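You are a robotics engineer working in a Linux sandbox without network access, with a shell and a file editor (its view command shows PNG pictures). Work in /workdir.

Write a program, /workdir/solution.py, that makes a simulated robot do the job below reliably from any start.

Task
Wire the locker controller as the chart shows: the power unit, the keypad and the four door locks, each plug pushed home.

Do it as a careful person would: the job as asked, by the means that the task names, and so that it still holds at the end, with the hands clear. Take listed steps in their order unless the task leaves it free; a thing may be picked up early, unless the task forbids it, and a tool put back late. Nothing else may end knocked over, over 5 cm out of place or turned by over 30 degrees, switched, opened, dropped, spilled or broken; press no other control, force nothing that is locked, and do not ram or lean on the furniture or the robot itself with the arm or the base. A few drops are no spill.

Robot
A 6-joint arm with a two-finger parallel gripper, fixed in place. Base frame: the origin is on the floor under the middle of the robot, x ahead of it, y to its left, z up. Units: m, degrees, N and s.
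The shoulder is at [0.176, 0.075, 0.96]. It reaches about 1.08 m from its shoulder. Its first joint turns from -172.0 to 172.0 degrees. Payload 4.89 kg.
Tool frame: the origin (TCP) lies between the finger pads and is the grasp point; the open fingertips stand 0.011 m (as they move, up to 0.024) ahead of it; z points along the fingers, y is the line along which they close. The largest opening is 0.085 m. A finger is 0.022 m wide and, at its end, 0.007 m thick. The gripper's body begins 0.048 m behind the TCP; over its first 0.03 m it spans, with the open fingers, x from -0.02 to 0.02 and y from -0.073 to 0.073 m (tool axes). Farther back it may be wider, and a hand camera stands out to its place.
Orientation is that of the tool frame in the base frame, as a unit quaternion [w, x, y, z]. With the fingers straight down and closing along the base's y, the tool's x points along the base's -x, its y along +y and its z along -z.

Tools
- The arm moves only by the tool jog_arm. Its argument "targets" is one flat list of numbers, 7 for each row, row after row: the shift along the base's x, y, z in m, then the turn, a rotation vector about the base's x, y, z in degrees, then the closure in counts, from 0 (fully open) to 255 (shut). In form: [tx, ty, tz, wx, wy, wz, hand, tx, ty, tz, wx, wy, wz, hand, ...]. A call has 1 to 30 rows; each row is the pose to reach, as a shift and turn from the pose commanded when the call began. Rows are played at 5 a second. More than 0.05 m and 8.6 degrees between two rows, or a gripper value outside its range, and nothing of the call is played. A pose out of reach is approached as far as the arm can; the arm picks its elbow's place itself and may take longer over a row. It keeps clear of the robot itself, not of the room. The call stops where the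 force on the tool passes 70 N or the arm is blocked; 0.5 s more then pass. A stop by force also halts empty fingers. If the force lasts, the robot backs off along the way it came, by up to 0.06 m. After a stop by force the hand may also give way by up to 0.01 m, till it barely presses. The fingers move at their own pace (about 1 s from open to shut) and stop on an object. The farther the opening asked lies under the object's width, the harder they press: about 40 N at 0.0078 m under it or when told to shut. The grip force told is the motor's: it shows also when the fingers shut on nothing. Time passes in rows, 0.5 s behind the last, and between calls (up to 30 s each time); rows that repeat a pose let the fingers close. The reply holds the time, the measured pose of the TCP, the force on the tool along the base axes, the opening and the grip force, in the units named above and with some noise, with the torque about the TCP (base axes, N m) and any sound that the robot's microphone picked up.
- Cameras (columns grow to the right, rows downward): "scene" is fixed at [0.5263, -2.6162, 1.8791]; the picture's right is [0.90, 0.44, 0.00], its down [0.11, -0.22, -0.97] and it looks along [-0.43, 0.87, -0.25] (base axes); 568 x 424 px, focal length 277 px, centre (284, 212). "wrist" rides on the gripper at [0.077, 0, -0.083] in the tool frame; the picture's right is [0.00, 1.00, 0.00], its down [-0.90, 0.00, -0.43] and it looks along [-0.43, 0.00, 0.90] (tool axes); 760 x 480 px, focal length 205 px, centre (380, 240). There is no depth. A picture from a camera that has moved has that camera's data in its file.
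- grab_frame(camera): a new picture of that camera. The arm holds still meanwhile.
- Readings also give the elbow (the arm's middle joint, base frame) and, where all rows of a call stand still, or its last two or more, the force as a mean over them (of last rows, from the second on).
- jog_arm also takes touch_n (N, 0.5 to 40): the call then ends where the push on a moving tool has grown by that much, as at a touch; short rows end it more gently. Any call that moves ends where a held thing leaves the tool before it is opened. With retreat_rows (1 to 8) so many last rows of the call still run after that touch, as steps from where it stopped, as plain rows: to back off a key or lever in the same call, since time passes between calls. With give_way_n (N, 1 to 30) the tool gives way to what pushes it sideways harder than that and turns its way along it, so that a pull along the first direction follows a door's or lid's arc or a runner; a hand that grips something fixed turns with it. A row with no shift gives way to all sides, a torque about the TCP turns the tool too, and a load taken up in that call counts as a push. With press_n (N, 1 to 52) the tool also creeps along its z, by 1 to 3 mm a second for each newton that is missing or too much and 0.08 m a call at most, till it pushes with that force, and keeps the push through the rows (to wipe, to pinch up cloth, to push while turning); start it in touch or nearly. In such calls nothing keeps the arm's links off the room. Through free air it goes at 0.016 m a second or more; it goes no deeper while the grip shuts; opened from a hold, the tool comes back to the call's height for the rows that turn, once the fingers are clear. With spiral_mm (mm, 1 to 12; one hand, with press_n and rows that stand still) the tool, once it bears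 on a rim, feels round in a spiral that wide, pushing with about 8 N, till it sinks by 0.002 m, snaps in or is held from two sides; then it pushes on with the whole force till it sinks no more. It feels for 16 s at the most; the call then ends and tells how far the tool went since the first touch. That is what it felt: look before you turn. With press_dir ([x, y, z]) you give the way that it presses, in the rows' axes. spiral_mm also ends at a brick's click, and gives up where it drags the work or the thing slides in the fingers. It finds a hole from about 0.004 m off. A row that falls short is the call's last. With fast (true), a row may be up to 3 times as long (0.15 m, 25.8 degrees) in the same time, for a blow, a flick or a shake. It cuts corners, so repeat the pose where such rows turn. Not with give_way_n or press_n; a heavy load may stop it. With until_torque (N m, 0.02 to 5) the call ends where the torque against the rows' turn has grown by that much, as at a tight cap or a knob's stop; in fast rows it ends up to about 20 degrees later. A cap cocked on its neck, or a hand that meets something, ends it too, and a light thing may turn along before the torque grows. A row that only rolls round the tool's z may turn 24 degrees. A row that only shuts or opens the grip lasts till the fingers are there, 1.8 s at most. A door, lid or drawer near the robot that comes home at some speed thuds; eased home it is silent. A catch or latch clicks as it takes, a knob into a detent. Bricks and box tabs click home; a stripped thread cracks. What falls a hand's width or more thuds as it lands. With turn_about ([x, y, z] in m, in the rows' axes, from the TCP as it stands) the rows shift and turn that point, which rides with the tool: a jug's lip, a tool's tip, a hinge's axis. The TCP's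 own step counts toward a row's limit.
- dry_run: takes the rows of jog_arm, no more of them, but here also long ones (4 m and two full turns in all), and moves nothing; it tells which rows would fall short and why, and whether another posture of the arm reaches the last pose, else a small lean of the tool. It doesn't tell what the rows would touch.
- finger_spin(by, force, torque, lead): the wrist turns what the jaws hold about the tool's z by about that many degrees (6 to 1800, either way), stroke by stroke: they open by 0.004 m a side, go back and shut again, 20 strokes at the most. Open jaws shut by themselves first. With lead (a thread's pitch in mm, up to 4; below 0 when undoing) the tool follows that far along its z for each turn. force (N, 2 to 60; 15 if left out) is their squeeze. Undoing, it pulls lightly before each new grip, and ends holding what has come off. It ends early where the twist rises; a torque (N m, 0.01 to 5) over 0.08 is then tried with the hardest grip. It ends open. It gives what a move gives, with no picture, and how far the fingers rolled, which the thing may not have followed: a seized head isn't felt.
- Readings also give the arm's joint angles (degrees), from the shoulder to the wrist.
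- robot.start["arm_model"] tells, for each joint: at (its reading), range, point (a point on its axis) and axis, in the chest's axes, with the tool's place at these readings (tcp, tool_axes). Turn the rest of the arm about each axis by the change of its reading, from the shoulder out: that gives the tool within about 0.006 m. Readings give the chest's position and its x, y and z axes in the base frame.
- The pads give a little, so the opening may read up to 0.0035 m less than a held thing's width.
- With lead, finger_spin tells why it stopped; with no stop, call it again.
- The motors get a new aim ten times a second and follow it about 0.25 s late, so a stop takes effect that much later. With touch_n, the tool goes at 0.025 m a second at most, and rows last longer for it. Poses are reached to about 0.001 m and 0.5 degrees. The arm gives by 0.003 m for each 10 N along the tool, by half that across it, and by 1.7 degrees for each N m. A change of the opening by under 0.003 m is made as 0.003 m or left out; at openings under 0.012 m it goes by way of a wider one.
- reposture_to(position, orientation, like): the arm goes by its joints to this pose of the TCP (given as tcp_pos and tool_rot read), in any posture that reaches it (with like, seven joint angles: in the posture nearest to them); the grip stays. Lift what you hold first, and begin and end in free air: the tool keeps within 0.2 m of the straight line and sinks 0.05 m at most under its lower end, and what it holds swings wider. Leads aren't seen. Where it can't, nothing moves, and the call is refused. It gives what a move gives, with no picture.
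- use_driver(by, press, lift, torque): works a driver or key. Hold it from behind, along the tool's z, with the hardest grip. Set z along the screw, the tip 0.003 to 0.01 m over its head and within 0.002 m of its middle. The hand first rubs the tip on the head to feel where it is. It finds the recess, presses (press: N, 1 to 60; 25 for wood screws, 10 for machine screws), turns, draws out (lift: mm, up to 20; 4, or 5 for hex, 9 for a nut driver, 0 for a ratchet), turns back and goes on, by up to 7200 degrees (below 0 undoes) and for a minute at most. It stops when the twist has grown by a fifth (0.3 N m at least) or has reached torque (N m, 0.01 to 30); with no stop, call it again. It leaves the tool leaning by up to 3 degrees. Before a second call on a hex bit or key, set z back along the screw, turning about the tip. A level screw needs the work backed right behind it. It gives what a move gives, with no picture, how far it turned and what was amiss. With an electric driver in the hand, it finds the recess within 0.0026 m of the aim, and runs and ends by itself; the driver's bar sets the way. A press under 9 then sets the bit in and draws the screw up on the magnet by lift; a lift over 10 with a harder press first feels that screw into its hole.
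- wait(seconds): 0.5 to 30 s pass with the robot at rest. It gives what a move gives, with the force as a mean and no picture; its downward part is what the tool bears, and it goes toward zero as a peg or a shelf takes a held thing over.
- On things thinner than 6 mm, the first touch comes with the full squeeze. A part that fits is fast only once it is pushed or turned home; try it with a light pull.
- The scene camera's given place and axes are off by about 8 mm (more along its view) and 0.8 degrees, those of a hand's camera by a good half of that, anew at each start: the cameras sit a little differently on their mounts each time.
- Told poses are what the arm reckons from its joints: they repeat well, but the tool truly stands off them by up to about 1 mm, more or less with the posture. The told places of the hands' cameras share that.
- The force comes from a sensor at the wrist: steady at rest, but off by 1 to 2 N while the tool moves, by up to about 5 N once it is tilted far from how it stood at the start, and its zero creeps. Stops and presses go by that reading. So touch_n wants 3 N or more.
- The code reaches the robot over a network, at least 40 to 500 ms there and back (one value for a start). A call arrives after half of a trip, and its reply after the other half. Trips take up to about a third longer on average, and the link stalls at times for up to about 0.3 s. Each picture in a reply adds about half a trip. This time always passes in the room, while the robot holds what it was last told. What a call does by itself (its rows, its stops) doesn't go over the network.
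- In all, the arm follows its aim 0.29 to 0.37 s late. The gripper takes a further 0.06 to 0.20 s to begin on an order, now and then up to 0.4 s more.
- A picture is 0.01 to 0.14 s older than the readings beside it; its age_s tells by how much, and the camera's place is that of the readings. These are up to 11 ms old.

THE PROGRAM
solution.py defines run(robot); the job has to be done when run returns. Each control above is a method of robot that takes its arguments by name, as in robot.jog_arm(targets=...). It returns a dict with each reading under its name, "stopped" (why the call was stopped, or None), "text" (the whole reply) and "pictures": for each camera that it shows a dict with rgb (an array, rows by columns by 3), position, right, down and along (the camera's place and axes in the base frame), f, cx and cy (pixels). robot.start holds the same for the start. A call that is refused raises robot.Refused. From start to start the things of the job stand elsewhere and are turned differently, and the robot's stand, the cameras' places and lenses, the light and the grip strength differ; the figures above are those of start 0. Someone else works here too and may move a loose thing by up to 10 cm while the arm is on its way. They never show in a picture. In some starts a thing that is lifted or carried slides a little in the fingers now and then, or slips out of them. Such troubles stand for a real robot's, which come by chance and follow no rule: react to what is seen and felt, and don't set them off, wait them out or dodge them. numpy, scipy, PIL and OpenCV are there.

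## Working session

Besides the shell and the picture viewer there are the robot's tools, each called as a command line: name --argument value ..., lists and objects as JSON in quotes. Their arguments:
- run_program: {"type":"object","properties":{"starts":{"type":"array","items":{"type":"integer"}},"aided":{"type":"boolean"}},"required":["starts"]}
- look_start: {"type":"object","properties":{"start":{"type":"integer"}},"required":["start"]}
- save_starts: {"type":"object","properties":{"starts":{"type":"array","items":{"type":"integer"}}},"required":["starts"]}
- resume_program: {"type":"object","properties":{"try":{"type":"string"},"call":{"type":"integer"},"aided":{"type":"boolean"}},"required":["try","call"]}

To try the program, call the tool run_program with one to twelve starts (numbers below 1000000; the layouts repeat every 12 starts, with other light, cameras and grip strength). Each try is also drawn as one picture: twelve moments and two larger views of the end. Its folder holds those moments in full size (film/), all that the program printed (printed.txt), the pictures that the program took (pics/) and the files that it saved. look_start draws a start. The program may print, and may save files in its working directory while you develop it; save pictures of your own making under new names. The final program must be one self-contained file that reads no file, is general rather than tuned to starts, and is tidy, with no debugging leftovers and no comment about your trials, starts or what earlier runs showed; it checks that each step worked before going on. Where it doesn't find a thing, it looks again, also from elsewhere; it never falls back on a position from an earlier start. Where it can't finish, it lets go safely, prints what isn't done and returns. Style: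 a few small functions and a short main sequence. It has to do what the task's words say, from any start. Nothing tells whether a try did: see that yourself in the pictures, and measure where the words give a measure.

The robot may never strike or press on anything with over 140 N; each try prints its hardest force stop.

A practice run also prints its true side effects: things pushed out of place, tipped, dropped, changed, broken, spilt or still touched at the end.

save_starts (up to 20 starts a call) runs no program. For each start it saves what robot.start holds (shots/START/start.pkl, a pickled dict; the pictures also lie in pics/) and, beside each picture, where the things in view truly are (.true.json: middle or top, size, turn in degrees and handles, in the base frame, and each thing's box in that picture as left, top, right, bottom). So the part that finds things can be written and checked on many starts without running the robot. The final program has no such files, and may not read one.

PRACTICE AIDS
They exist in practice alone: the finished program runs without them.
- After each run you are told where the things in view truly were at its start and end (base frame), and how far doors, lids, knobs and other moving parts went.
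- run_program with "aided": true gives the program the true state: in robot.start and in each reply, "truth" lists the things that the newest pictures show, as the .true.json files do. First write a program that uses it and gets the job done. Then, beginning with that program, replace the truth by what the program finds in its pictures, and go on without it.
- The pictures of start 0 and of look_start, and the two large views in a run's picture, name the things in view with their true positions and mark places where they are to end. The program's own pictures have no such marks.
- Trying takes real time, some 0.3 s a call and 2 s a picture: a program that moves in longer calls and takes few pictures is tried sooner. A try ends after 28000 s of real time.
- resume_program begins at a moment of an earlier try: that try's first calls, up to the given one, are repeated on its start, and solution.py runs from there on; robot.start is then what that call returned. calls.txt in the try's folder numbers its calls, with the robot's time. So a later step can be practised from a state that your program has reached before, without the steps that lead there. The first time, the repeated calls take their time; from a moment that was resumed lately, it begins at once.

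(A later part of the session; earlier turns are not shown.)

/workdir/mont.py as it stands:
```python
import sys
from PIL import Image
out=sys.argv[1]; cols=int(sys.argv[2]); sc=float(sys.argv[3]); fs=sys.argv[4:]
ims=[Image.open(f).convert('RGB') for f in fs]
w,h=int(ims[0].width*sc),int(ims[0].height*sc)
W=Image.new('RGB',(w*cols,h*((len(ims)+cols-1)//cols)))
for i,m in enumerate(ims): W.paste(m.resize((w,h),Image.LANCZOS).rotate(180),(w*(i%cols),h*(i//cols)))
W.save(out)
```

run_program --starts '[0,8,6]'

```text
start 0: the program ran to its end; ended at 14 s after 8 calls; force stops 0; side effects: none; picture: runs/004_start0/film.png
truly, at the start (base frame, m): black lead middle [0.532, 0.328, 0.743]; black plug middle [0.406, 0.464, 0.747], turned 43.0 degrees; black plug middle [0.657, 0.19, 0.747], turned -137.0 degrees; white lead middle [0.9, -0.049, 0.743]; red lead middle [0.49, 0.295, 0.743]; red plug middle [0.368, 0.438, 0.747], turned 43.0 degrees; red plug middle [0.624, 0.164, 0.747], turned -137.0 degrees; yellow lead middle [0.639, 0.191, 0.743]; yellow plug middle [0.483, 0.295, 0.747], turned 56.0 degrees; green lead middle [0.755, -0.088, 0.745]; green plug middle [0.641, 0.061, 0.747], turned 34.0 degrees; green plug middle [0.852, -0.249, 0.747], turned -146.0 degrees; blue lead middle [0.85, -0.154, 0.743]
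truly, at the end (base frame, m): white lead middle [0.9, -0.049, 0.743]; white plug middle [0.747, 0.056, 0.747], turned 55.0 degrees; white plug middle [1.052, -0.156, 0.747], turned -125.0 degrees; yellow lead middle [0.639, 0.191, 0.743]; yellow plug middle [0.794, 0.085, 0.747], turned -124.0 degrees; green lead middle [0.755, -0.088, 0.745]; green plug middle [0.641, 0.061, 0.747], turned 34.0 degrees; green plug middle [0.852, -0.249, 0.747], turned -146.0 degrees; blue lead middle [0.85, -0.154, 0.743]; blue plug middle [0.704, -0.036, 0.747], turned 51.0 degrees; blue plug middle [0.994, -0.273, 0.747], turned -129.0 degrees
dict_keys(['stopped', 'text', 'taken', 'pictures'])
dict_keys(['stopped', 'text', 'taken', 'pictures'])
dict_keys(['stopped', 'text', 'taken', 'pictures'])
dict_keys(['stopped', 'text', 'taken', 'pictures'])

start 8: the program ran to its end; ended at 15 s after 8 calls; force stops 0; side effects: none; picture: runs/004_start8/film.png
truly, at the start (base frame, m): black lead middle [0.819, -0.228, 0.743]; black plug middle [0.695, -0.366, 0.747], turned 138.0 degrees; white lead middle [0.411, -0.606, 0.743]; white plug middle [0.568, -0.507, 0.747], turned -58.0 degrees; white plug middle [0.253, -0.702, 0.747], turned 122.0 degrees; red lead middle [0.72, -0.297, 0.743]; red plug middle [0.846, -0.158, 0.747], turned -42.0 degrees; red plug middle [0.592, -0.435, 0.747], turned 138.0 degrees; yellow lead middle [0.734, -0.114, 0.743]; yellow plug middle [0.596, -0.24, 0.747], turned 133.0 degrees; green lead middle [0.39, -0.474, 0.744]; green plug middle [0.477, -0.307, 0.747], turned -25.0 degrees; green plug middle [0.272, -0.617, 0.747], turned 133.0 degrees; blue lead middle [0.373, -0.436, 0.743]; blue plug middle [0.538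, -0.347, 0.747], turned -60.0 degrees; blue plug middle [0.211, -0.531, 0.747], turned 120.0 degrees
truly, at the end (base frame, m): black lead middle [0.819, -0.228, 0.743]; black plug middle [0.942, -0.089, 0.747], turned -42.0 degrees; black plug middle [0.695, -0.366, 0.747], turned 138.0 degrees; white lead middle [0.411, -0.606, 0.743]; white plug middle [0.568, -0.507, 0.747], turned -58.0 degrees; white plug middle [0.253, -0.702, 0.747], turned 122.0 degrees; red lead middle [0.72, -0.297, 0.743]; red plug middle [0.846, -0.158, 0.747], turned -42.0 degrees; red plug middle [0.592, -0.435, 0.747], turned 138.0 degrees; yellow lead middle [0.734, -0.114, 0.743]; yellow plug middle [0.871, 0.014, 0.747], turned -47.0 degrees; yellow plug middle [0.596, -0.24, 0.747], turned 133.0 degrees; green lead middle [0.39, -0.474, 0.744]; green plug middle [0.477, -0.307, 0.747], turned -25.0 degrees; green plug middle [0.272, -0.617, 0.747], turned 133.0 degrees; blue lead middle [0.373, -0.436, 0.743]
dict_keys(['stopped', 'text', 'taken', 'pictures'])
dict_keys(['stopped', 'text', 'taken', 'pictures'])
dict_keys(['stopped', 'text', 'taken', 'pictures'])
dict_keys(['stopped', 'text', 'taken', 'pictures'])

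start 6: the program ran to its end; ended at 14 s after 8 calls; force stops 0; side effects: none; picture: runs/004_start6/film.png
truly, at the start (base frame, m): black lead middle [0.554, 0.382, 0.743]; black plug middle [0.402, 0.488, 0.747], turned 55.0 degrees; black plug middle [0.705, 0.274, 0.747], turned -125.0 degrees; white lead middle [0.785, 0.089, 0.743]; white plug middle [0.669, 0.233, 0.747], turned 38.0 degrees; white plug middle [0.899, -0.057, 0.747], turned -142.0 degrees; red lead middle [0.474, 0.288, 0.743]; red plug middle [0.337, 0.416, 0.747], turned 47.0 degrees; red plug middle [0.609, 0.158, 0.747], turned -133.0 degrees; yellow lead middle [0.394, 0.293, 0.743]; yellow plug middle [0.262, 0.427, 0.747], turned 44.0 degrees; yellow plug middle [0.524, 0.158, 0.747], turned -136.0 degrees; green lead middle [0.77, 0.043, 0.743]; green plug middle [0.651, 0.188, 0.747], turned 39.0 degrees; green plug middle [0.886, -0.104, 0.747], turned -141.0 degrees; blue lead middle [0.866, -0.059, 0.743]
truly, at the end (base frame, m): white lead middle [0.785, 0.089, 0.743]; white plug middle [0.899, -0.057, 0.747], turned -142.0 degrees; green lead middle [0.77, 0.043, 0.743]; green plug middle [0.886, -0.104, 0.747], turned -141.0 degrees; blue lead middle [0.866, -0.059, 0.743]; blue plug middle [0.707, 0.04, 0.747], turned 58.0 degrees; blue plug middle [1.024, -0.16, 0.747], turned -122.0 degrees
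dict_keys(['stopped', 'text', 'taken', 'pictures'])
dict_keys(['stopped', 'text', 'taken', 'pictures'])
dict_keys(['stopped', 'text', 'taken', 'pictures'])
dict_keys(['stopped', 'text', 'taken', 'pictures'])
```

```bash
cd /workdir; ls runs; python3 mont.py pics/m.png 4 0.65 runs/00[456]*/pics/00[1-9]_wrist.png runs/00[456]*/pics/01*_wrist.png
```

```text
002_start1
003_start0
004_start0
004_start6
004_start8
```

View /workdir/pics/m.png

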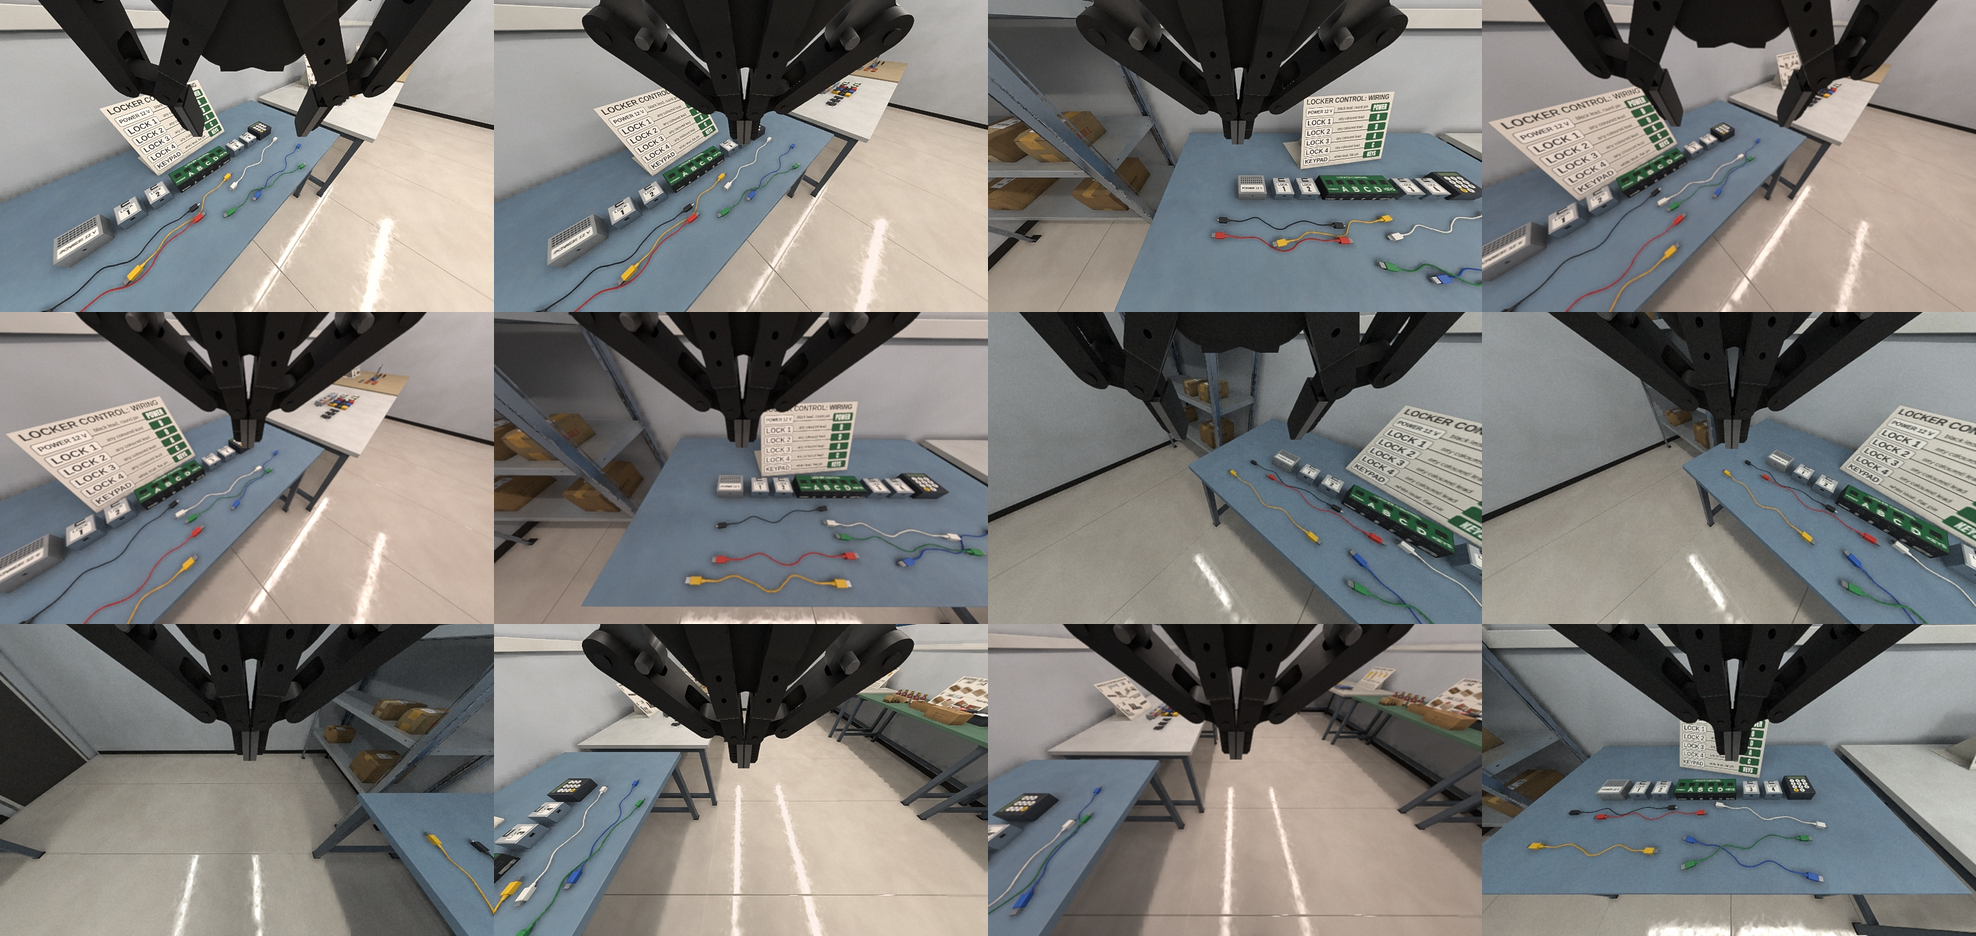

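```bash
cd /workdir; cat > dev.py <<'EOF'
import numpy as np, cv2, pickle, json, glob
from scipy.spatial.transform import Rotation as Rot
def load(run):
    return pickle.load(open(f'runs/{run}/log.pkl','rb'))
def cam(pic):
    return np.array(pic['position']), np.array([pic['right'],pic['down'],pic['along']]).T
def project(pic,P):
    c,R=cam(pic); q=(P-c)@R
    z=np.maximum(q[...,2],1e-6)
    return np.stack([pic['cx']+pic['f']*q[...,0]/z,pic['cy']+pic['f']*q[...,1]/z],-1)
def ortho(pic,o,eu,ev,w,h,s):
    U,V=np.meshgrid(np.arange(w)*s,np.arange(h)*s)
    P=np.array(o)+U[...,None]*np.array(eu)+V[...,None]*np.array(ev)
    px=project(pic,P).astype(np.float32)-0.5
    return cv2.remap(pic['rgb'],px[...,0],px[...,1],cv2.INTER_CUBIC)
def save(n,im): cv2.imwrite(f'/workdir/pics/{n}.png',im[...,::-1] if im.ndim==3 else im)
EOF
python3 - <<'EOF'
from dev import *
out=[]
for run,yaw in (('004_start0',45),('004_start6',45),('004_start8',-45)):
    L=load(run); n=np.array([np.cos(np.radians(yaw)),np.sin(np.radians(yaw)),0]); t=np.array([n[1],-n[0],0])
    row=[]
    for k in (1,2 if yaw>0 else 3):
        pic=L[k][1]['pictures']['wrist']
        row.append(ortho(pic,n*1.0-t*0.5+[0,0,0.79],t,-n,900,400,0.0015))
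    out.append(np.hstack(row))
save('m',np.vstack(out))
EOF
```

```text
(no output)
```

View /workdir/pics/m.png

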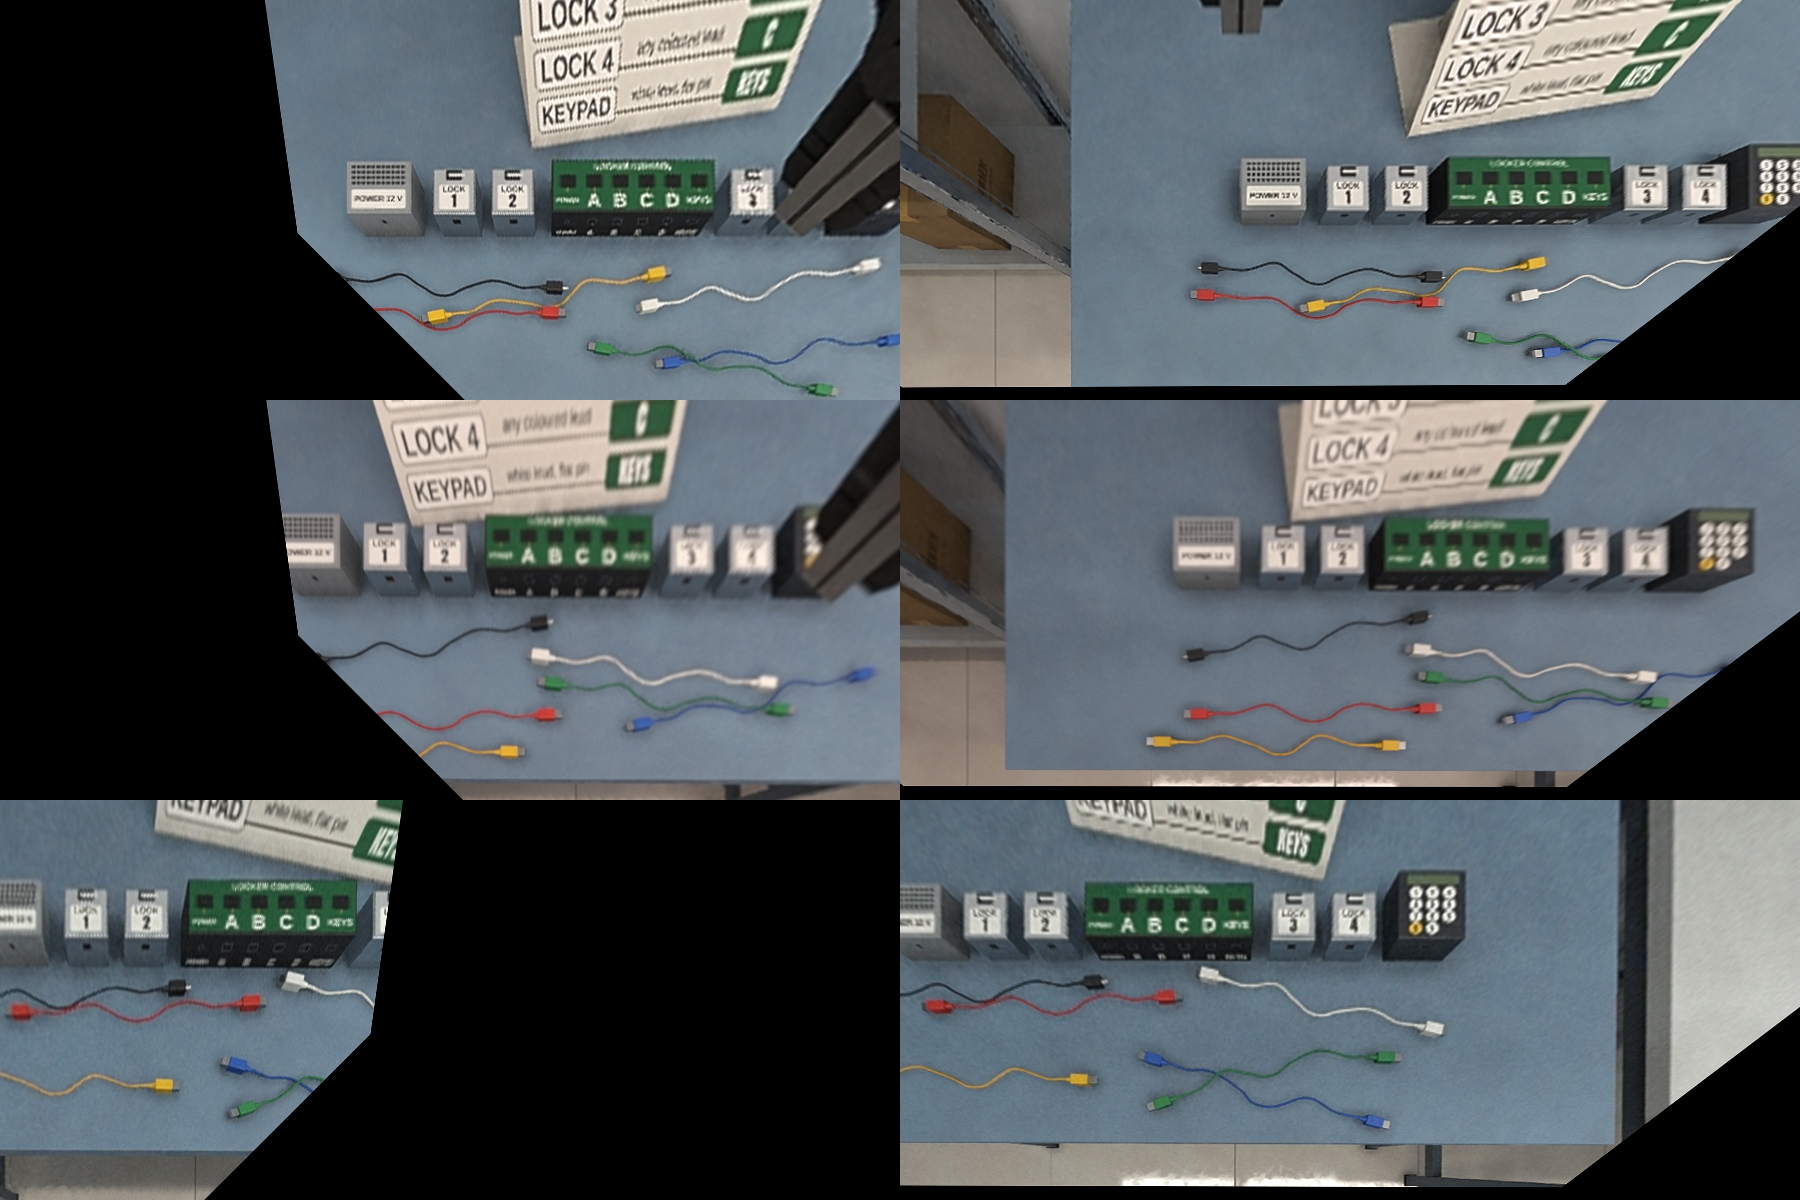

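```bash
cd /workdir; cat > solution.py <<'EOF'
import numpy as np, os, cv2, pickle
from scipy.spatial.transform import Rotation as Rot

def rot_of(r):
    w,x,y,z=r['tool_rot']; return Rot.from_quat([x,y,z,w])
def down(yaw,pitch=0,roll=0):
    return Rot.from_euler('z',yaw,degrees=True)*Rot.from_euler('x',roll,degrees=True)*Rot.from_euler('y',180-pitch,degrees=True)
def cam(pic):
    return np.array(pic['position']), np.array([pic['right'],pic['down'],pic['along']]).T
def project(pic,P):
    c,R=cam(pic); q=(P-c)@R
    z=np.maximum(q[...,2],1e-6)
    return np.stack([pic['cx']+pic['f']*q[...,0]/z,pic['cy']+pic['f']*q[...,1]/z],-1)
def ortho(pic,o,eu,ev,w,h,s):
    U,V=np.meshgrid(np.arange(w)*s,np.arange(h)*s)
    P=np.array(o)+U[...,None]*np.array(eu)+V[...,None]*np.array(ev)
    px=project(pic,P).astype(np.float32)-0.5
    return cv2.remap(pic['rgb'],px[...,0],px[...,1],cv2.INTER_LINEAR)
def find_lid(pic):
    s=0.002
    im=ortho(pic,[0,-1.1,0.80],[1,0,0],[0,1,0],650,1100,s).astype(float)
    m=((im[...,1]>1.35*im[...,0]+3)&(im[...,1]>1.08*im[...,2])).astype(np.uint8)
    m=cv2.morphologyEx(m,cv2.MORPH_OPEN,np.ones((3,3),np.uint8))
    m=cv2.morphologyEx(m,cv2.MORPH_CLOSE,np.ones((5,5),np.uint8))
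    best=None
    for c in cv2.findContours(m,cv2.RETR_EXTERNAL,cv2.CHAIN_APPROX_NONE)[0]:
        (x,y),(w,h),a=cv2.minAreaRect(c)
        if w>h: w,h,a=h,w,a+90
        err=abs(h*s-0.24)+2*abs(w*s-0.08)
        if err<0.06 and (best is None or err<best[0]):
            p=np.array([x*s,y*s-1.1]); n=np.array([np.cos(np.radians(a)),np.sin(np.radians(a))])
            n*=np.sign(n@p); best=(err,p-0.04*n,np.degrees(np.arctan2(n[1],n[0])),w*s,h*s)
    print(best)
    return best
class Arm:
    def __init__(s,robot):
        s.robot=robot; s.r=robot.start; s.p=np.array(s.r['tcp_pos']); s.R=rot_of(s.r); s.g=0; s.log=[]
    def go(s,p,R,g=None,**kw):
        if g is not None: s.g=g
        d=np.array(p)-s.p; w=(R*s.R.inv()).as_rotvec(degrees=True)
        n=int(max(1,np.ceil(np.linalg.norm(d)/0.04),np.ceil(np.linalg.norm(w)/8)))
        rows=[list(d*k/n)+list(w*k/n)+[s.g] for k in list(range(1,n+1))+[n,n]]
        s.r=s.robot.jog_arm(targets=[float(v) for r in rows for v in r],**kw)
        s.p=np.array(p,float); s.R=R
        if s.r['stopped']: print(s.r['text'])
        return s.r
    def look(s):
        r=s.robot.grab_frame(camera='wrist')
        s.log.append((s.r,r))
        return r['pictures']['wrist']
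def run(robot):
    a=Arm(robot)
    a.go([0.55,0,1.15],down(0,20),255)
    _,o,yaw,_,_=find_lid(a.look())
    def B(u,v,z):
        return np.r_[o,0]+Rot.from_euler('z',yaw,degrees=True).apply([v,-u,z])
    a.go(B(0,-0.12,1.02),down(yaw,0))
    _,o,yaw,_,_=find_lid(a.look())
    for u,v,z,dy,pitch,roll,g in [(0,-0.05,0.90,0,0,0,255),(0.0,-0.03,0.90,50,0,0,255),(0.0,-0.03,0.90,-50,0,0,255),(0.0,-0.04,0.92,0,45,0,255),(0.10,-0.06,0.92,0,30,0,255),(-0.10,-0.06,0.92,0,30,0,255),
         (-0.30,-0.05,0.88,0,50,0,255),(-0.18,-0.05,0.88,0,50,0,255),(-0.06,-0.05,0.88,0,50,0,255),(0.06,-0.05,0.88,0,50,0,255),(0.18,-0.05,0.88,0,50,0,255),(0.30,-0.05,0.88,0,50,0,255),(0.0,-0.15,0.95,0,50,0,0)]:
        a.go(B(u,v,z),down(yaw+dy,pitch,roll),g)
        a.look()
    pickle.dump(a.log,open('log.pkl','wb'))
EOF
```

```text
(no output)
```

run_program --starts '[0,8]'

```text
start 0: the program crashed; ended at 6 s after 4 calls; force stops 0; side effects: none; picture: runs/005_start0/film.png
truly, at the start (base frame, m): black lead middle [0.532, 0.328, 0.743]; black plug middle [0.406, 0.464, 0.747], turned 43.0 degrees; black plug middle [0.657, 0.19, 0.747], turned -137.0 degrees; white lead middle [0.9, -0.049, 0.743]; red lead middle [0.49, 0.295, 0.743]; red plug middle [0.368, 0.438, 0.747], turned 43.0 degrees; red plug middle [0.624, 0.164, 0.747], turned -137.0 degrees; yellow lead middle [0.639, 0.191, 0.743]; yellow plug middle [0.483, 0.295, 0.747], turned 56.0 degrees; green lead middle [0.755, -0.088, 0.745]; green plug middle [0.641, 0.061, 0.747], turned 34.0 degrees; green plug middle [0.852, -0.249, 0.747], turned -146.0 degrees; blue lead middle [0.85, -0.154, 0.743]
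truly, at the end (base frame, m): black lead middle [0.532, 0.328, 0.743]; black plug middle [0.406, 0.464, 0.747], turned 43.0 degrees; black plug middle [0.657, 0.19, 0.747], turned -137.0 degrees; white lead middle [0.9, -0.049, 0.743]; white plug middle [0.747, 0.056, 0.747], turned 55.0 degrees; white plug middle [1.052, -0.156, 0.747], turned -125.0 degrees; red lead middle [0.49, 0.295, 0.743]; red plug middle [0.368, 0.438, 0.747], turned 43.0 degrees; red plug middle [0.624, 0.164, 0.747], turned -137.0 degrees; yellow lead middle [0.639, 0.191, 0.743]; yellow plug middle [0.483, 0.295, 0.747], turned 56.0 degrees; yellow plug middle [0.794, 0.085, 0.747], turned -124.0 degrees; green lead middle [0.755, -0.088, 0.745]; green plug middle [0.641, 0.061, 0.747], turned 34.0 degrees; green plug middle [0.852, -0.249, 0.747], turned -146.0 degrees; blue lead middle [0.85, -0.154, 0.743]
(0.01816235351562498, array([0.79121585, 0.16121585]), np.float64(45.0), 0.07212488555908203, 0.23758787536621095)
None
Traceback (most recent call last):
  File "solution.py", line 58, in run
    _,o,yaw,_,_=find_lid(a.look())
    ^^^^^^^^^^^
TypeError: cannot unpack non-iterable NoneType object

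start 8: the program crashed; ended at 8 s after 4 calls; force stops 0; side effects: none; picture: runs/005_start8/film.png
truly, at the start (base frame, m): black lead middle [0.819, -0.228, 0.743]; black plug middle [0.695, -0.366, 0.747], turned 138.0 degrees; white lead middle [0.411, -0.606, 0.743]; white plug middle [0.568, -0.507, 0.747], turned -58.0 degrees; white plug middle [0.253, -0.702, 0.747], turned 122.0 degrees; red lead middle [0.72, -0.297, 0.743]; red plug middle [0.846, -0.158, 0.747], turned -42.0 degrees; red plug middle [0.592, -0.435, 0.747], turned 138.0 degrees; yellow lead middle [0.734, -0.114, 0.743]; yellow plug middle [0.596, -0.24, 0.747], turned 133.0 degrees; green lead middle [0.39, -0.474, 0.744]; green plug middle [0.477, -0.307, 0.747], turned -25.0 degrees; green plug middle [0.272, -0.617, 0.747], turned 133.0 degrees; blue lead middle [0.373, -0.436, 0.743]; blue plug middle [0.538, -0.347, 0.747], turned -60.0 degrees; blue plug middle [0.211, -0.531, 0.747], turned 120.0 degrees
truly, at the end (base frame, m): black lead middle [0.819, -0.228, 0.743]; black plug middle [0.942, -0.089, 0.747], turned -42.0 degrees; black plug middle [0.695, -0.366, 0.747], turned 138.0 degrees; white lead middle [0.411, -0.606, 0.743]; white plug middle [0.568, -0.507, 0.747], turned -58.0 degrees; white plug middle [0.253, -0.702, 0.747], turned 122.0 degrees; red lead middle [0.72, -0.297, 0.743]; red plug middle [0.846, -0.158, 0.747], turned -42.0 degrees; red plug middle [0.592, -0.435, 0.747], turned 138.0 degrees; yellow lead middle [0.734, -0.114, 0.743]; yellow plug middle [0.871, 0.014, 0.747], turned -47.0 degrees; yellow plug middle [0.596, -0.24, 0.747], turned 133.0 degrees; green lead middle [0.39, -0.474, 0.744]; green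 plug middle [0.477, -0.307, 0.747], turned -25.0 degrees; green plug middle [0.272, -0.617, 0.747], turned 133.0 degrees; blue lead middle [0.373, -0.436, 0.743]
(0.010509643554687503, array([ 0.62721573, -0.48921573]), np.float64(-45.00000000000001), 0.07778174591064453, 0.24607313537597655)
None
Traceback (most recent call last):
  File "solution.py", line 58, in run
    _,o,yaw,_,_=find_lid(a.look())
    ^^^^^^^^^^^
TypeError: cannot unpack non-iterable NoneType object
```

```bash
cd /workdir; ls runs; python3 mont.py pics/m.png 4 0.65 $(ls runs/005_start0/pics/*_wrist.png | tail -n +2)
```

```text
002_start1
003_start0
004_start0
004_start6
004_start8
005_start0
005_start8
```

View /workdir/pics/m.png

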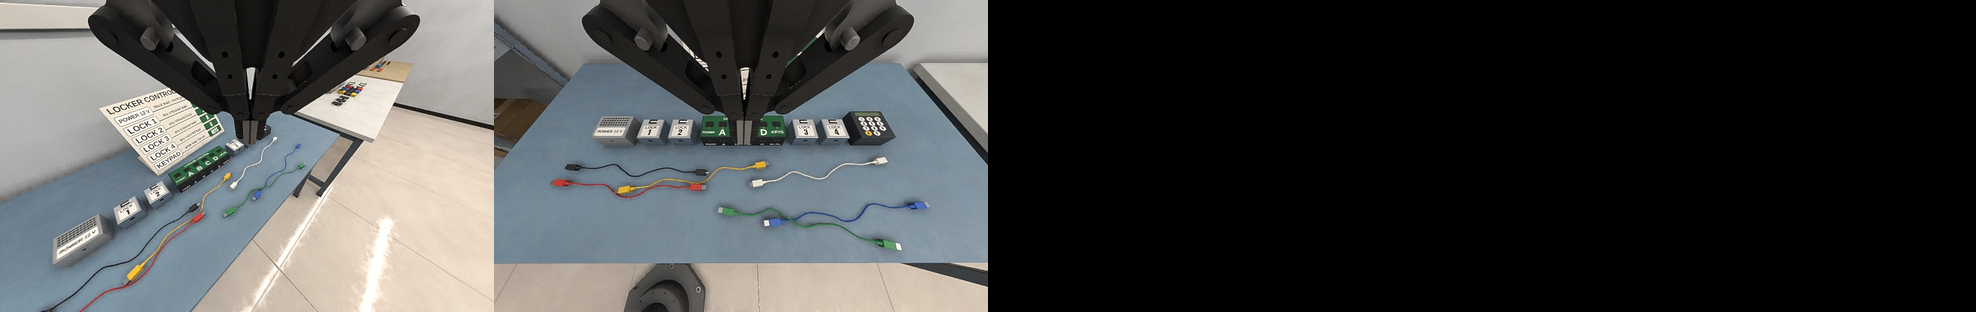

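```bash
cd /workdir; sed -i 's/a.go(B(0,-0.12,1.02),down(yaw,0))/a.go(B(0,-0.07,1.0),down(yaw,20))/' solution.py
python3 - <<'EOF'
s=open('/workdir/solution.py').read()
s=s.replace("[(0,-0.05,0.90,0,0,0,255),(0.0,-0.03,0.90,50,0,0,255),(0.0,-0.03,0.90,-50,0,0,255),(0.0,-0.04,0.92,0,45,0,255),(0.10,-0.06,0.92,0,30,0,255),(-0.10,-0.06,0.92,0,30,0,255),",
"[(0,0.03,0.90,0,0,0,255),(0.0,0.03,0.90,50,0,0,255),(0.0,0.03,0.90,-50,0,0,255),(0.0,-0.0,0.92,0,45,0,255),(0.10,-0.0,0.92,0,30,0,255),(-0.10,-0.0,0.92,0,30,0,255),")
s=s.replace(",-0.05,0.88,0,50",",-0.03,0.86,0,50")
open('/workdir/solution.py','w').write(s)
EOF
```

```text
(no output)
```

run_program --starts '[0,8]'

```text
start 0: the program ran to its end; ended at 42 s after 30 calls; force stops 0; side effects: none; picture: runs/006_start0/film.png
truly, at the start (base frame, m): black lead middle [0.532, 0.328, 0.743]; black plug middle [0.406, 0.464, 0.747], turned 43.0 degrees; black plug middle [0.657, 0.19, 0.747], turned -137.0 degrees; white lead middle [0.9, -0.049, 0.743]; red lead middle [0.49, 0.295, 0.743]; red plug middle [0.368, 0.438, 0.747], turned 43.0 degrees; red plug middle [0.624, 0.164, 0.747], turned -137.0 degrees; yellow lead middle [0.639, 0.191, 0.743]; yellow plug middle [0.483, 0.295, 0.747], turned 56.0 degrees; green lead middle [0.755, -0.088, 0.745]; green plug middle [0.641, 0.061, 0.747], turned 34.0 degrees; green plug middle [0.852, -0.249, 0.747], turned -146.0 degrees; blue lead middle [0.85, -0.154, 0.743]
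truly, at the end (base frame, m): black lead middle [0.532, 0.328, 0.743]; black plug middle [0.657, 0.19, 0.747], turned -137.0 degrees; white lead middle [0.9, -0.049, 0.743]; white plug middle [0.747, 0.056, 0.747], turned 55.0 degrees; white plug middle [1.052, -0.156, 0.747], turned -125.0 degrees; red lead middle [0.49, 0.295, 0.743]; red plug middle [0.624, 0.164, 0.747], turned -137.0 degrees; yellow lead middle [0.639, 0.191, 0.743]; yellow plug middle [0.483, 0.295, 0.747], turned 56.0 degrees; yellow plug middle [0.794, 0.085, 0.747], turned -124.0 degrees
(0.01816235351562498, array([0.79121585, 0.16121585]), np.float64(45.0), 0.07212488555908203, 0.23758787536621095)
(0.028061843872070308, array([0.79821585, 0.16121585]), np.float64(45.0), 0.07071067047119141, 0.23051681518554687)

start 8: the program ran to its end; ended at 41 s after 30 calls; force stops 0; side effects: none; picture: runs/006_start8/film.png
truly, at the start (base frame, m): black lead middle [0.819, -0.228, 0.743]; black plug middle [0.695, -0.366, 0.747], turned 138.0 degrees; white lead middle [0.411, -0.606, 0.743]; white plug middle [0.568, -0.507, 0.747], turned -58.0 degrees; white plug middle [0.253, -0.702, 0.747], turned 122.0 degrees; red lead middle [0.72, -0.297, 0.743]; red plug middle [0.846, -0.158, 0.747], turned -42.0 degrees; red plug middle [0.592, -0.435, 0.747], turned 138.0 degrees; yellow lead middle [0.734, -0.114, 0.743]; yellow plug middle [0.596, -0.24, 0.747], turned 133.0 degrees; green lead middle [0.39, -0.474, 0.744]; green plug middle [0.477, -0.307, 0.747], turned -25.0 degrees; green plug middle [0.272, -0.617, 0.747], turned 133.0 degrees; blue lead middle [0.373, -0.436, 0.743]; blue plug middle [0.538, -0.347, 0.747], turned -60.0 degrees; blue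 plug middle [0.211, -0.531, 0.747], turned 120.0 degrees
truly, at the end (base frame, m): black lead middle [0.819, -0.228, 0.743]; black plug middle [0.695, -0.366, 0.747], turned 138.0 degrees; white lead middle [0.411, -0.606, 0.743]; white plug middle [0.568, -0.507, 0.747], turned -58.0 degrees; red lead middle [0.72, -0.297, 0.743]; red plug middle [0.846, -0.158, 0.747], turned -42.0 degrees; red plug middle [0.592, -0.435, 0.747], turned 138.0 degrees; green lead middle [0.39, -0.474, 0.744]; blue plug middle [0.538, -0.347, 0.747], turned -60.0 degrees; wiring chart middle [0.779, -0.718, 0.873], turned -147.0 degrees
(0.010349838256835941, array([ 0.62638594, -0.48898607]), np.float64(-44.64413070678711), 0.0778944320678711, 0.24613870239257812)
(0.014752288818359383, array([ 0.62571579, -0.48671567]), np.float64(-45.00000000000001), 0.07495331573486329, 0.24465892028808595)
```

```bash
cd /workdir; python3 mont.py pics/m.png 4 0.65 $(ls runs/006_start0/pics/*_wrist.png | tail -n +2)
```

```text
(no output)
```

View /workdir/pics/m.png

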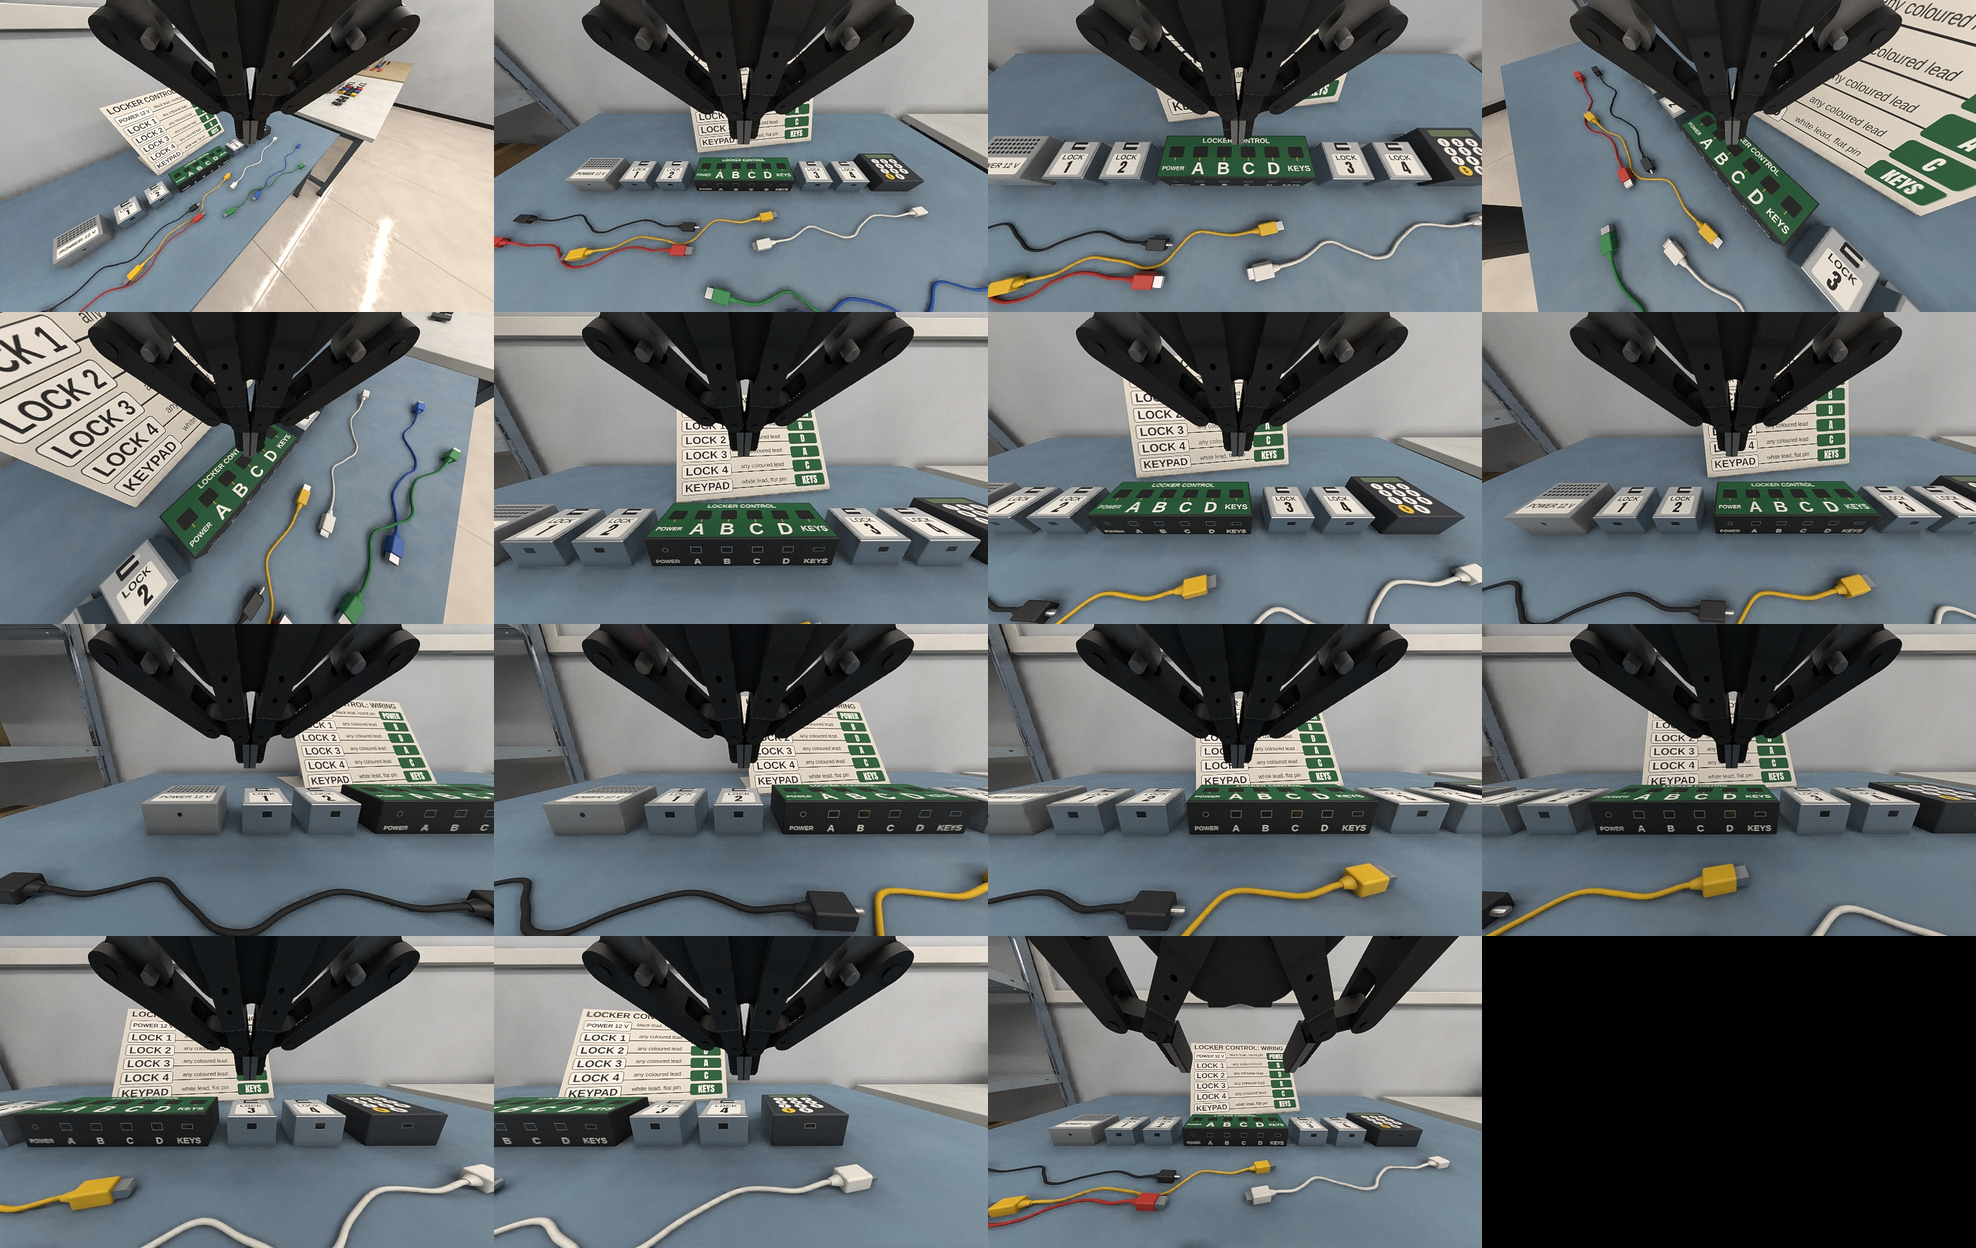

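```bash
cd /workdir; cat > ba.py <<'EOF'
from dev import *
from scipy.optimize import least_squares
import sys
def corrected(pic,x):
    c,R=cam(pic); R2=R@Rot.from_rotvec(x[3:6]).as_matrix()
    q=dict(pic); q.update(position=c+R@x[:3],right=R2[:,0],down=R2[:,1],along=R2[:,2])
    if len(x)>6: q['f']=pic['f']*(1+x[6])
    return q
def ray(pic,px):
    c,R=cam(pic); d=np.c_[(px[:,0]-pic['cx'])/pic['f'],(px[:,1]-pic['cy'])/pic['f'],np.ones(len(px))]@R.T
    return c,d/np.linalg.norm(d,axis=1,keepdims=True)
def calib(pics,o,yaw,nx=6,verbose=True):
    n=np.array([np.cos(np.radians(yaw)),np.sin(np.radians(yaw)),0]); t=np.array([n[1],-n[0],0])
    x=np.zeros(nx); z=0.80; s=0.0006
    for it,search in enumerate((22,6,4)):
        O=np.r_[o,z]-0.30*t+0.11*n
        cp=[corrected(p,x) for p in pics]
        ims=[cv2.GaussianBlur(cv2.cvtColor(ortho(p,O,t,-n,1000,240,s),cv2.COLOR_RGB2GRAY).astype(np.float32),(0,0),1.2) for p in cp]
        mask=np.zeros((240,1000),np.uint8); mask[75:175,40:-40]=1
        F=cv2.goodFeaturesToTrack(ims[0],120,0.05,12,mask=mask,blockSize=9).reshape(-1,2).astype(int)
        obs=np.full((len(pics),len(F),2),np.nan); h=12
        for i,im in enumerate(ims):
            for j,(a,b) in enumerate(F):
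                T=ims[0][b-h:b+h+1,a-h:a+h+1]; S=im[b-h-search:b+h+search+1,a-h-search:a+h+search+1]
                r=cv2.matchTemplate(S,T,cv2.TM_CCOEFF_NORMED); k,l=np.unravel_index(r.argmax(),r.shape)
                if r[k,l]<0.85 or min(k,l)==0 or max(k,l)==2*search: continue
                gx=(r[k,l+1]-r[k,l-1])/2; gy=(r[k+1,l]-r[k-1,l])/2
                H=np.array([[r[k,l+1]-2*r[k,l]+r[k,l-1],0],[0,r[k+1,l]-2*r[k,l]+r[k-1,l]]]); H[0,1]=H[1,0]=(r[k+1,l+1]+r[k-1,l-1]-r[k+1,l-1]-r[k-1,l+1])/4
                d=-np.linalg.solve(H,[gx,gy]) if i else np.zeros(2)
                obs[i,j]=project(cp[i],O+(a+l-search+d[0])*s*t-(b+k-search+d[1])*s*n)
        ok=~np.isnan(obs[...,0]); keep=ok.sum(0)>=3; obs=obs[:,keep]; ok=ok[:,keep]; obs=np.nan_to_num(obs)
        W=ok.astype(float)
        def tri(x):
            cp=[corrected(p,x) for p in pics]; A=0;b=0
            for p,ob,w in zip(cp,obs,W):
                c,d=ray(p,ob); M=(np.eye(3)-d[:,:,None]*d[:,None,:])*w[:,None,None]; A=A+M; b=b+M@c
            P=np.linalg.solve(A,b[...,None])[...,0]
            return P,np.array([project(p,P)-ob for p,ob in zip(cp,obs)])
        for k in range(4):
            r=least_squares(lambda x:(tri(x)[1]*np.sqrt(W)[...,None])[ok].ravel(),x,x_scale=0.001); x=r.x
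            P,e=tri(x); W=ok/(1+(np.linalg.norm(e,axis=2)/0.4)**2)
        uvz=np.c_[(P[:,:2]-o)@t[:2],(P[:,:2]-o)@n[:2],P[:,2]]
        z=np.median(uvz[abs(uvz[:,0])<0.11,2])
        if verbose and it==2:
            print(np.round(x*1000,2),'z',round(z,5),'n',ok.sum(1),'med',np.round([np.median(np.linalg.norm(e[i][ok[i]],axis=1)) for i in range(len(pics))],2))
            print('  sd',np.round(np.sqrt(np.diag(np.linalg.inv(r.jac.T@r.jac)))*0.2*1000,2))
            print('  bias',np.round([np.median(e[i][ok[i]],axis=0) for i in range(len(pics))],2).tolist())
    return x,z,uvz,ims
if __name__=='__main__':
  for run,o,yaw in (('006_start0',[0.795,0.161],45),('006_start8',[0.6257,-0.487],-45)):
    L=load(run); pics=[l[1]['pictures']['wrist'] for l in L]
    x,z,uvz,ims=calib(pics[2:8],np.array(o),yaw)
    calib(pics[2:8],np.array(o),yaw,7)
    calib(pics[2:6],np.array(o),yaw)
    print(np.round(uvz[np.argsort(uvz[:,0])][::5],4).tolist())
    np.save(f'runs/{run}/x.npy',x)
    n=np.array([np.cos(np.radians(yaw)),np.sin(np.radians(yaw)),0]); t=np.array([n[1],-n[0],0])
    if run=='006_start0': save('m',np.vstack(ims).astype(np.uint8))
EOF
time python3 ba.py
```

```text
[ 2.36  2.57 -5.95 -2.06 -2.79 -0.62] z 0.7901 n [40 34 40 31 31 37] med [0.13 0.09 0.12 0.15 0.25 0.15]
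  sd [0.09 0.16 0.07 0.66 0.37 0.25]
  bias [[0.07, -0.06], [0.07, 0.05], [0.08, -0.04], [-0.11, -0.07], [-0.17, 0.2], [-0.09, -0.03]]
[ 2.35  2.58 -5.86 -1.97 -2.73 -0.61 -0.46] z 0.79009 n [41 34 41 31 31 38] med [0.13 0.09 0.11 0.15 0.27 0.15]
  sd [0.09 0.18 0.32 0.77 0.37 0.25 1.44]
  bias [[0.07, -0.06], [0.07, 0.05], [0.08, -0.04], [-0.1, -0.07], [-0.17, 0.21], [-0.09, -0.05]]
[ 1.59  2.67 -5.78 -1.78  0.99 -1.59] z 0.79032 n [34 34 34 31] med [0.08 0.04 0.05 0.04]
  sd [0.25 0.21 0.65 1.24 1.14 0.53]
  bias [[-0.04, -0.05], [0.0, 0.03], [0.02, 0.01], [-0.01, 0.0]]
[[-0.2004, 0.0569, 0.7859], [-0.1809, 0.0514, 0.7857], [-0.0991, 0.0487, 0.7899], [-0.0589, 0.0307, 0.79], [-0.0187, 0.044, 0.7901], [0.0216, 0.0492, 0.7901], [0.0612, 0.0437, 0.7902], [0.1013, 0.0491, 0.7903]]
[ 1.14 -2.23  5.41  4.9   5.42 -0.64] z 0.79022 n [51 43 43 31 41 41] med [0.13 0.06 0.18 0.22 0.07 0.14]
  sd [0.07 0.11 0.05 0.43 0.3  0.21]
  bias [[-0.03, -0.11], [-0.03, 0.03], [-0.04, 0.12], [0.16, -0.15], [0.03, 0.0], [0.08, 0.11]]
[ 1.13 -2.51  4.46  3.24  5.44 -0.65  4.78] z 0.79023 n [50 42 42 30 40 40] med [0.14 0.08 0.14 0.19 0.08 0.12]
  sd [0.07 0.13 0.24 0.6  0.3  0.22 1.15]
  bias [[-0.03, -0.11], [-0.06, 0.04], [-0.01, 0.11], [0.17, -0.08], [0.04, -0.02], [0.06, 0.1]]
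[ 1.47 -2.42  5.54  3.06  3.64  1.06] z 0.79059 n [37 37 37 31] med [0.15 0.07 0.07 0.05]
  sd [0.18 0.15 0.49 0.95 0.86 0.48]
  bias [[0.05, -0.13], [-0.03, 0.05], [0.01, 0.06], [0.01, -0.01]]
[[-0.2768, 0.0134, 0.7861], [-0.1911, 0.0151, 0.7861], [-0.1174, 0.0216, 0.7903], [-0.0702, 0.0113, 0.7902], [-0.0288, 0.0282, 0.7903], [0.0156, 0.0241, 0.7902], [0.0552, 0.0158, 0.7902], [0.0852, 0.0205, 0.7901], [0.1134, 0.0181, 0.7902], [0.1791, 0.0282, 0.7861], [0.2696, 0.0189, 0.7862]]
real	0m3.188s
user	0m3.150s
sys	0m0.390s
```

```bash
cd /workdir; cat > fr.py <<'EOF'
from ba import *
out=[]
for run,o,yaw in (('006_start0',[0.795,0.161],45),('006_start8',[0.6257,-0.487],-45)):
    L=load(run); x=np.load(f'runs/{run}/x.npy'); pics=[corrected(l[1]['pictures']['wrist'],x) for l in L]
    n=np.array([np.cos(np.radians(yaw)),np.sin(np.radians(yaw)),0]); t=np.array([n[1],-n[0],0]); o=np.r_[o,0]
    # lid edges
    s=0.00025
    im=ortho(pics[2],o-0.15*t+0.1*n+[0,0,0.79],t,-n,1200,480,s).astype(float)
    m=(im[...,1]>1.3*im[...,0]+3)&(im[...,1]>1.08*im[...,2])
    cols=np.where(m[330:345].mean(0)>0.5)[0]; rows=np.where(m[:,150:230].mean(1)>0.5)[0]; rows2=np.where(m[:,-230:-150].mean(1)>0.5)[0]
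    print(cols[[0,-1]]*s-0.15, 0.1-rows[[0,-1]]*s,0.1-rows2[[0,-1]]*s)
    u0=cols[[0,-1]].mean()*s-0.15; v0=0.1-(rows[-1]+rows2[-1])/2*s
    o=o+u0*t+v0*n; print(o); np.save(f'runs/{run}/o.npy',o)
    s=0.00045
    row=[]
    for k,u in zip(range(8,14),(-0.35,-0.21,-0.07,0.07,0.21,0.35)):
        im=ortho(pics[k],o+(u-0.07)*t+[0,0,0.80],t,[0,0,-1],311,150,s)
        row.append(im)
    im=np.hstack(row); im=(255*(im/255.)**0.6).astype(np.uint8)
    for uu in np.arange(-0.40,0.41,0.02): cv2.line(im,(int(round((uu+0.42)/s)),0),(int(round((uu+0.42)/s)),12 if abs(uu*10-round(uu*10))<1e-6 else 5),(255,0,0))
    for zz in np.arange(0.74,0.80,0.01): cv2.line(im,(0,int(round((0.8-zz)/s))),(8,int(round((0.8-zz)/s))),(255,0,0))
    out.append(im)
    out.append(ortho(pics[1],o-0.42*t+0.12*n+[0,0,0.788],t,-n,1866,290,s))
save('m',np.vstack(out))
EOF
python3 fr.py
```

```text
Traceback (most recent call last):
  File "/workdir/fr.py", line 11, in <module>
    print(cols[[0,-1]]*s-0.15, 0.1-rows[[0,-1]]*s,0.1-rows2[[0,-1]]*s)
          ~~~~^^^^^^^^
IndexError: index 0 is out of bounds for axis 0 with size 0
```

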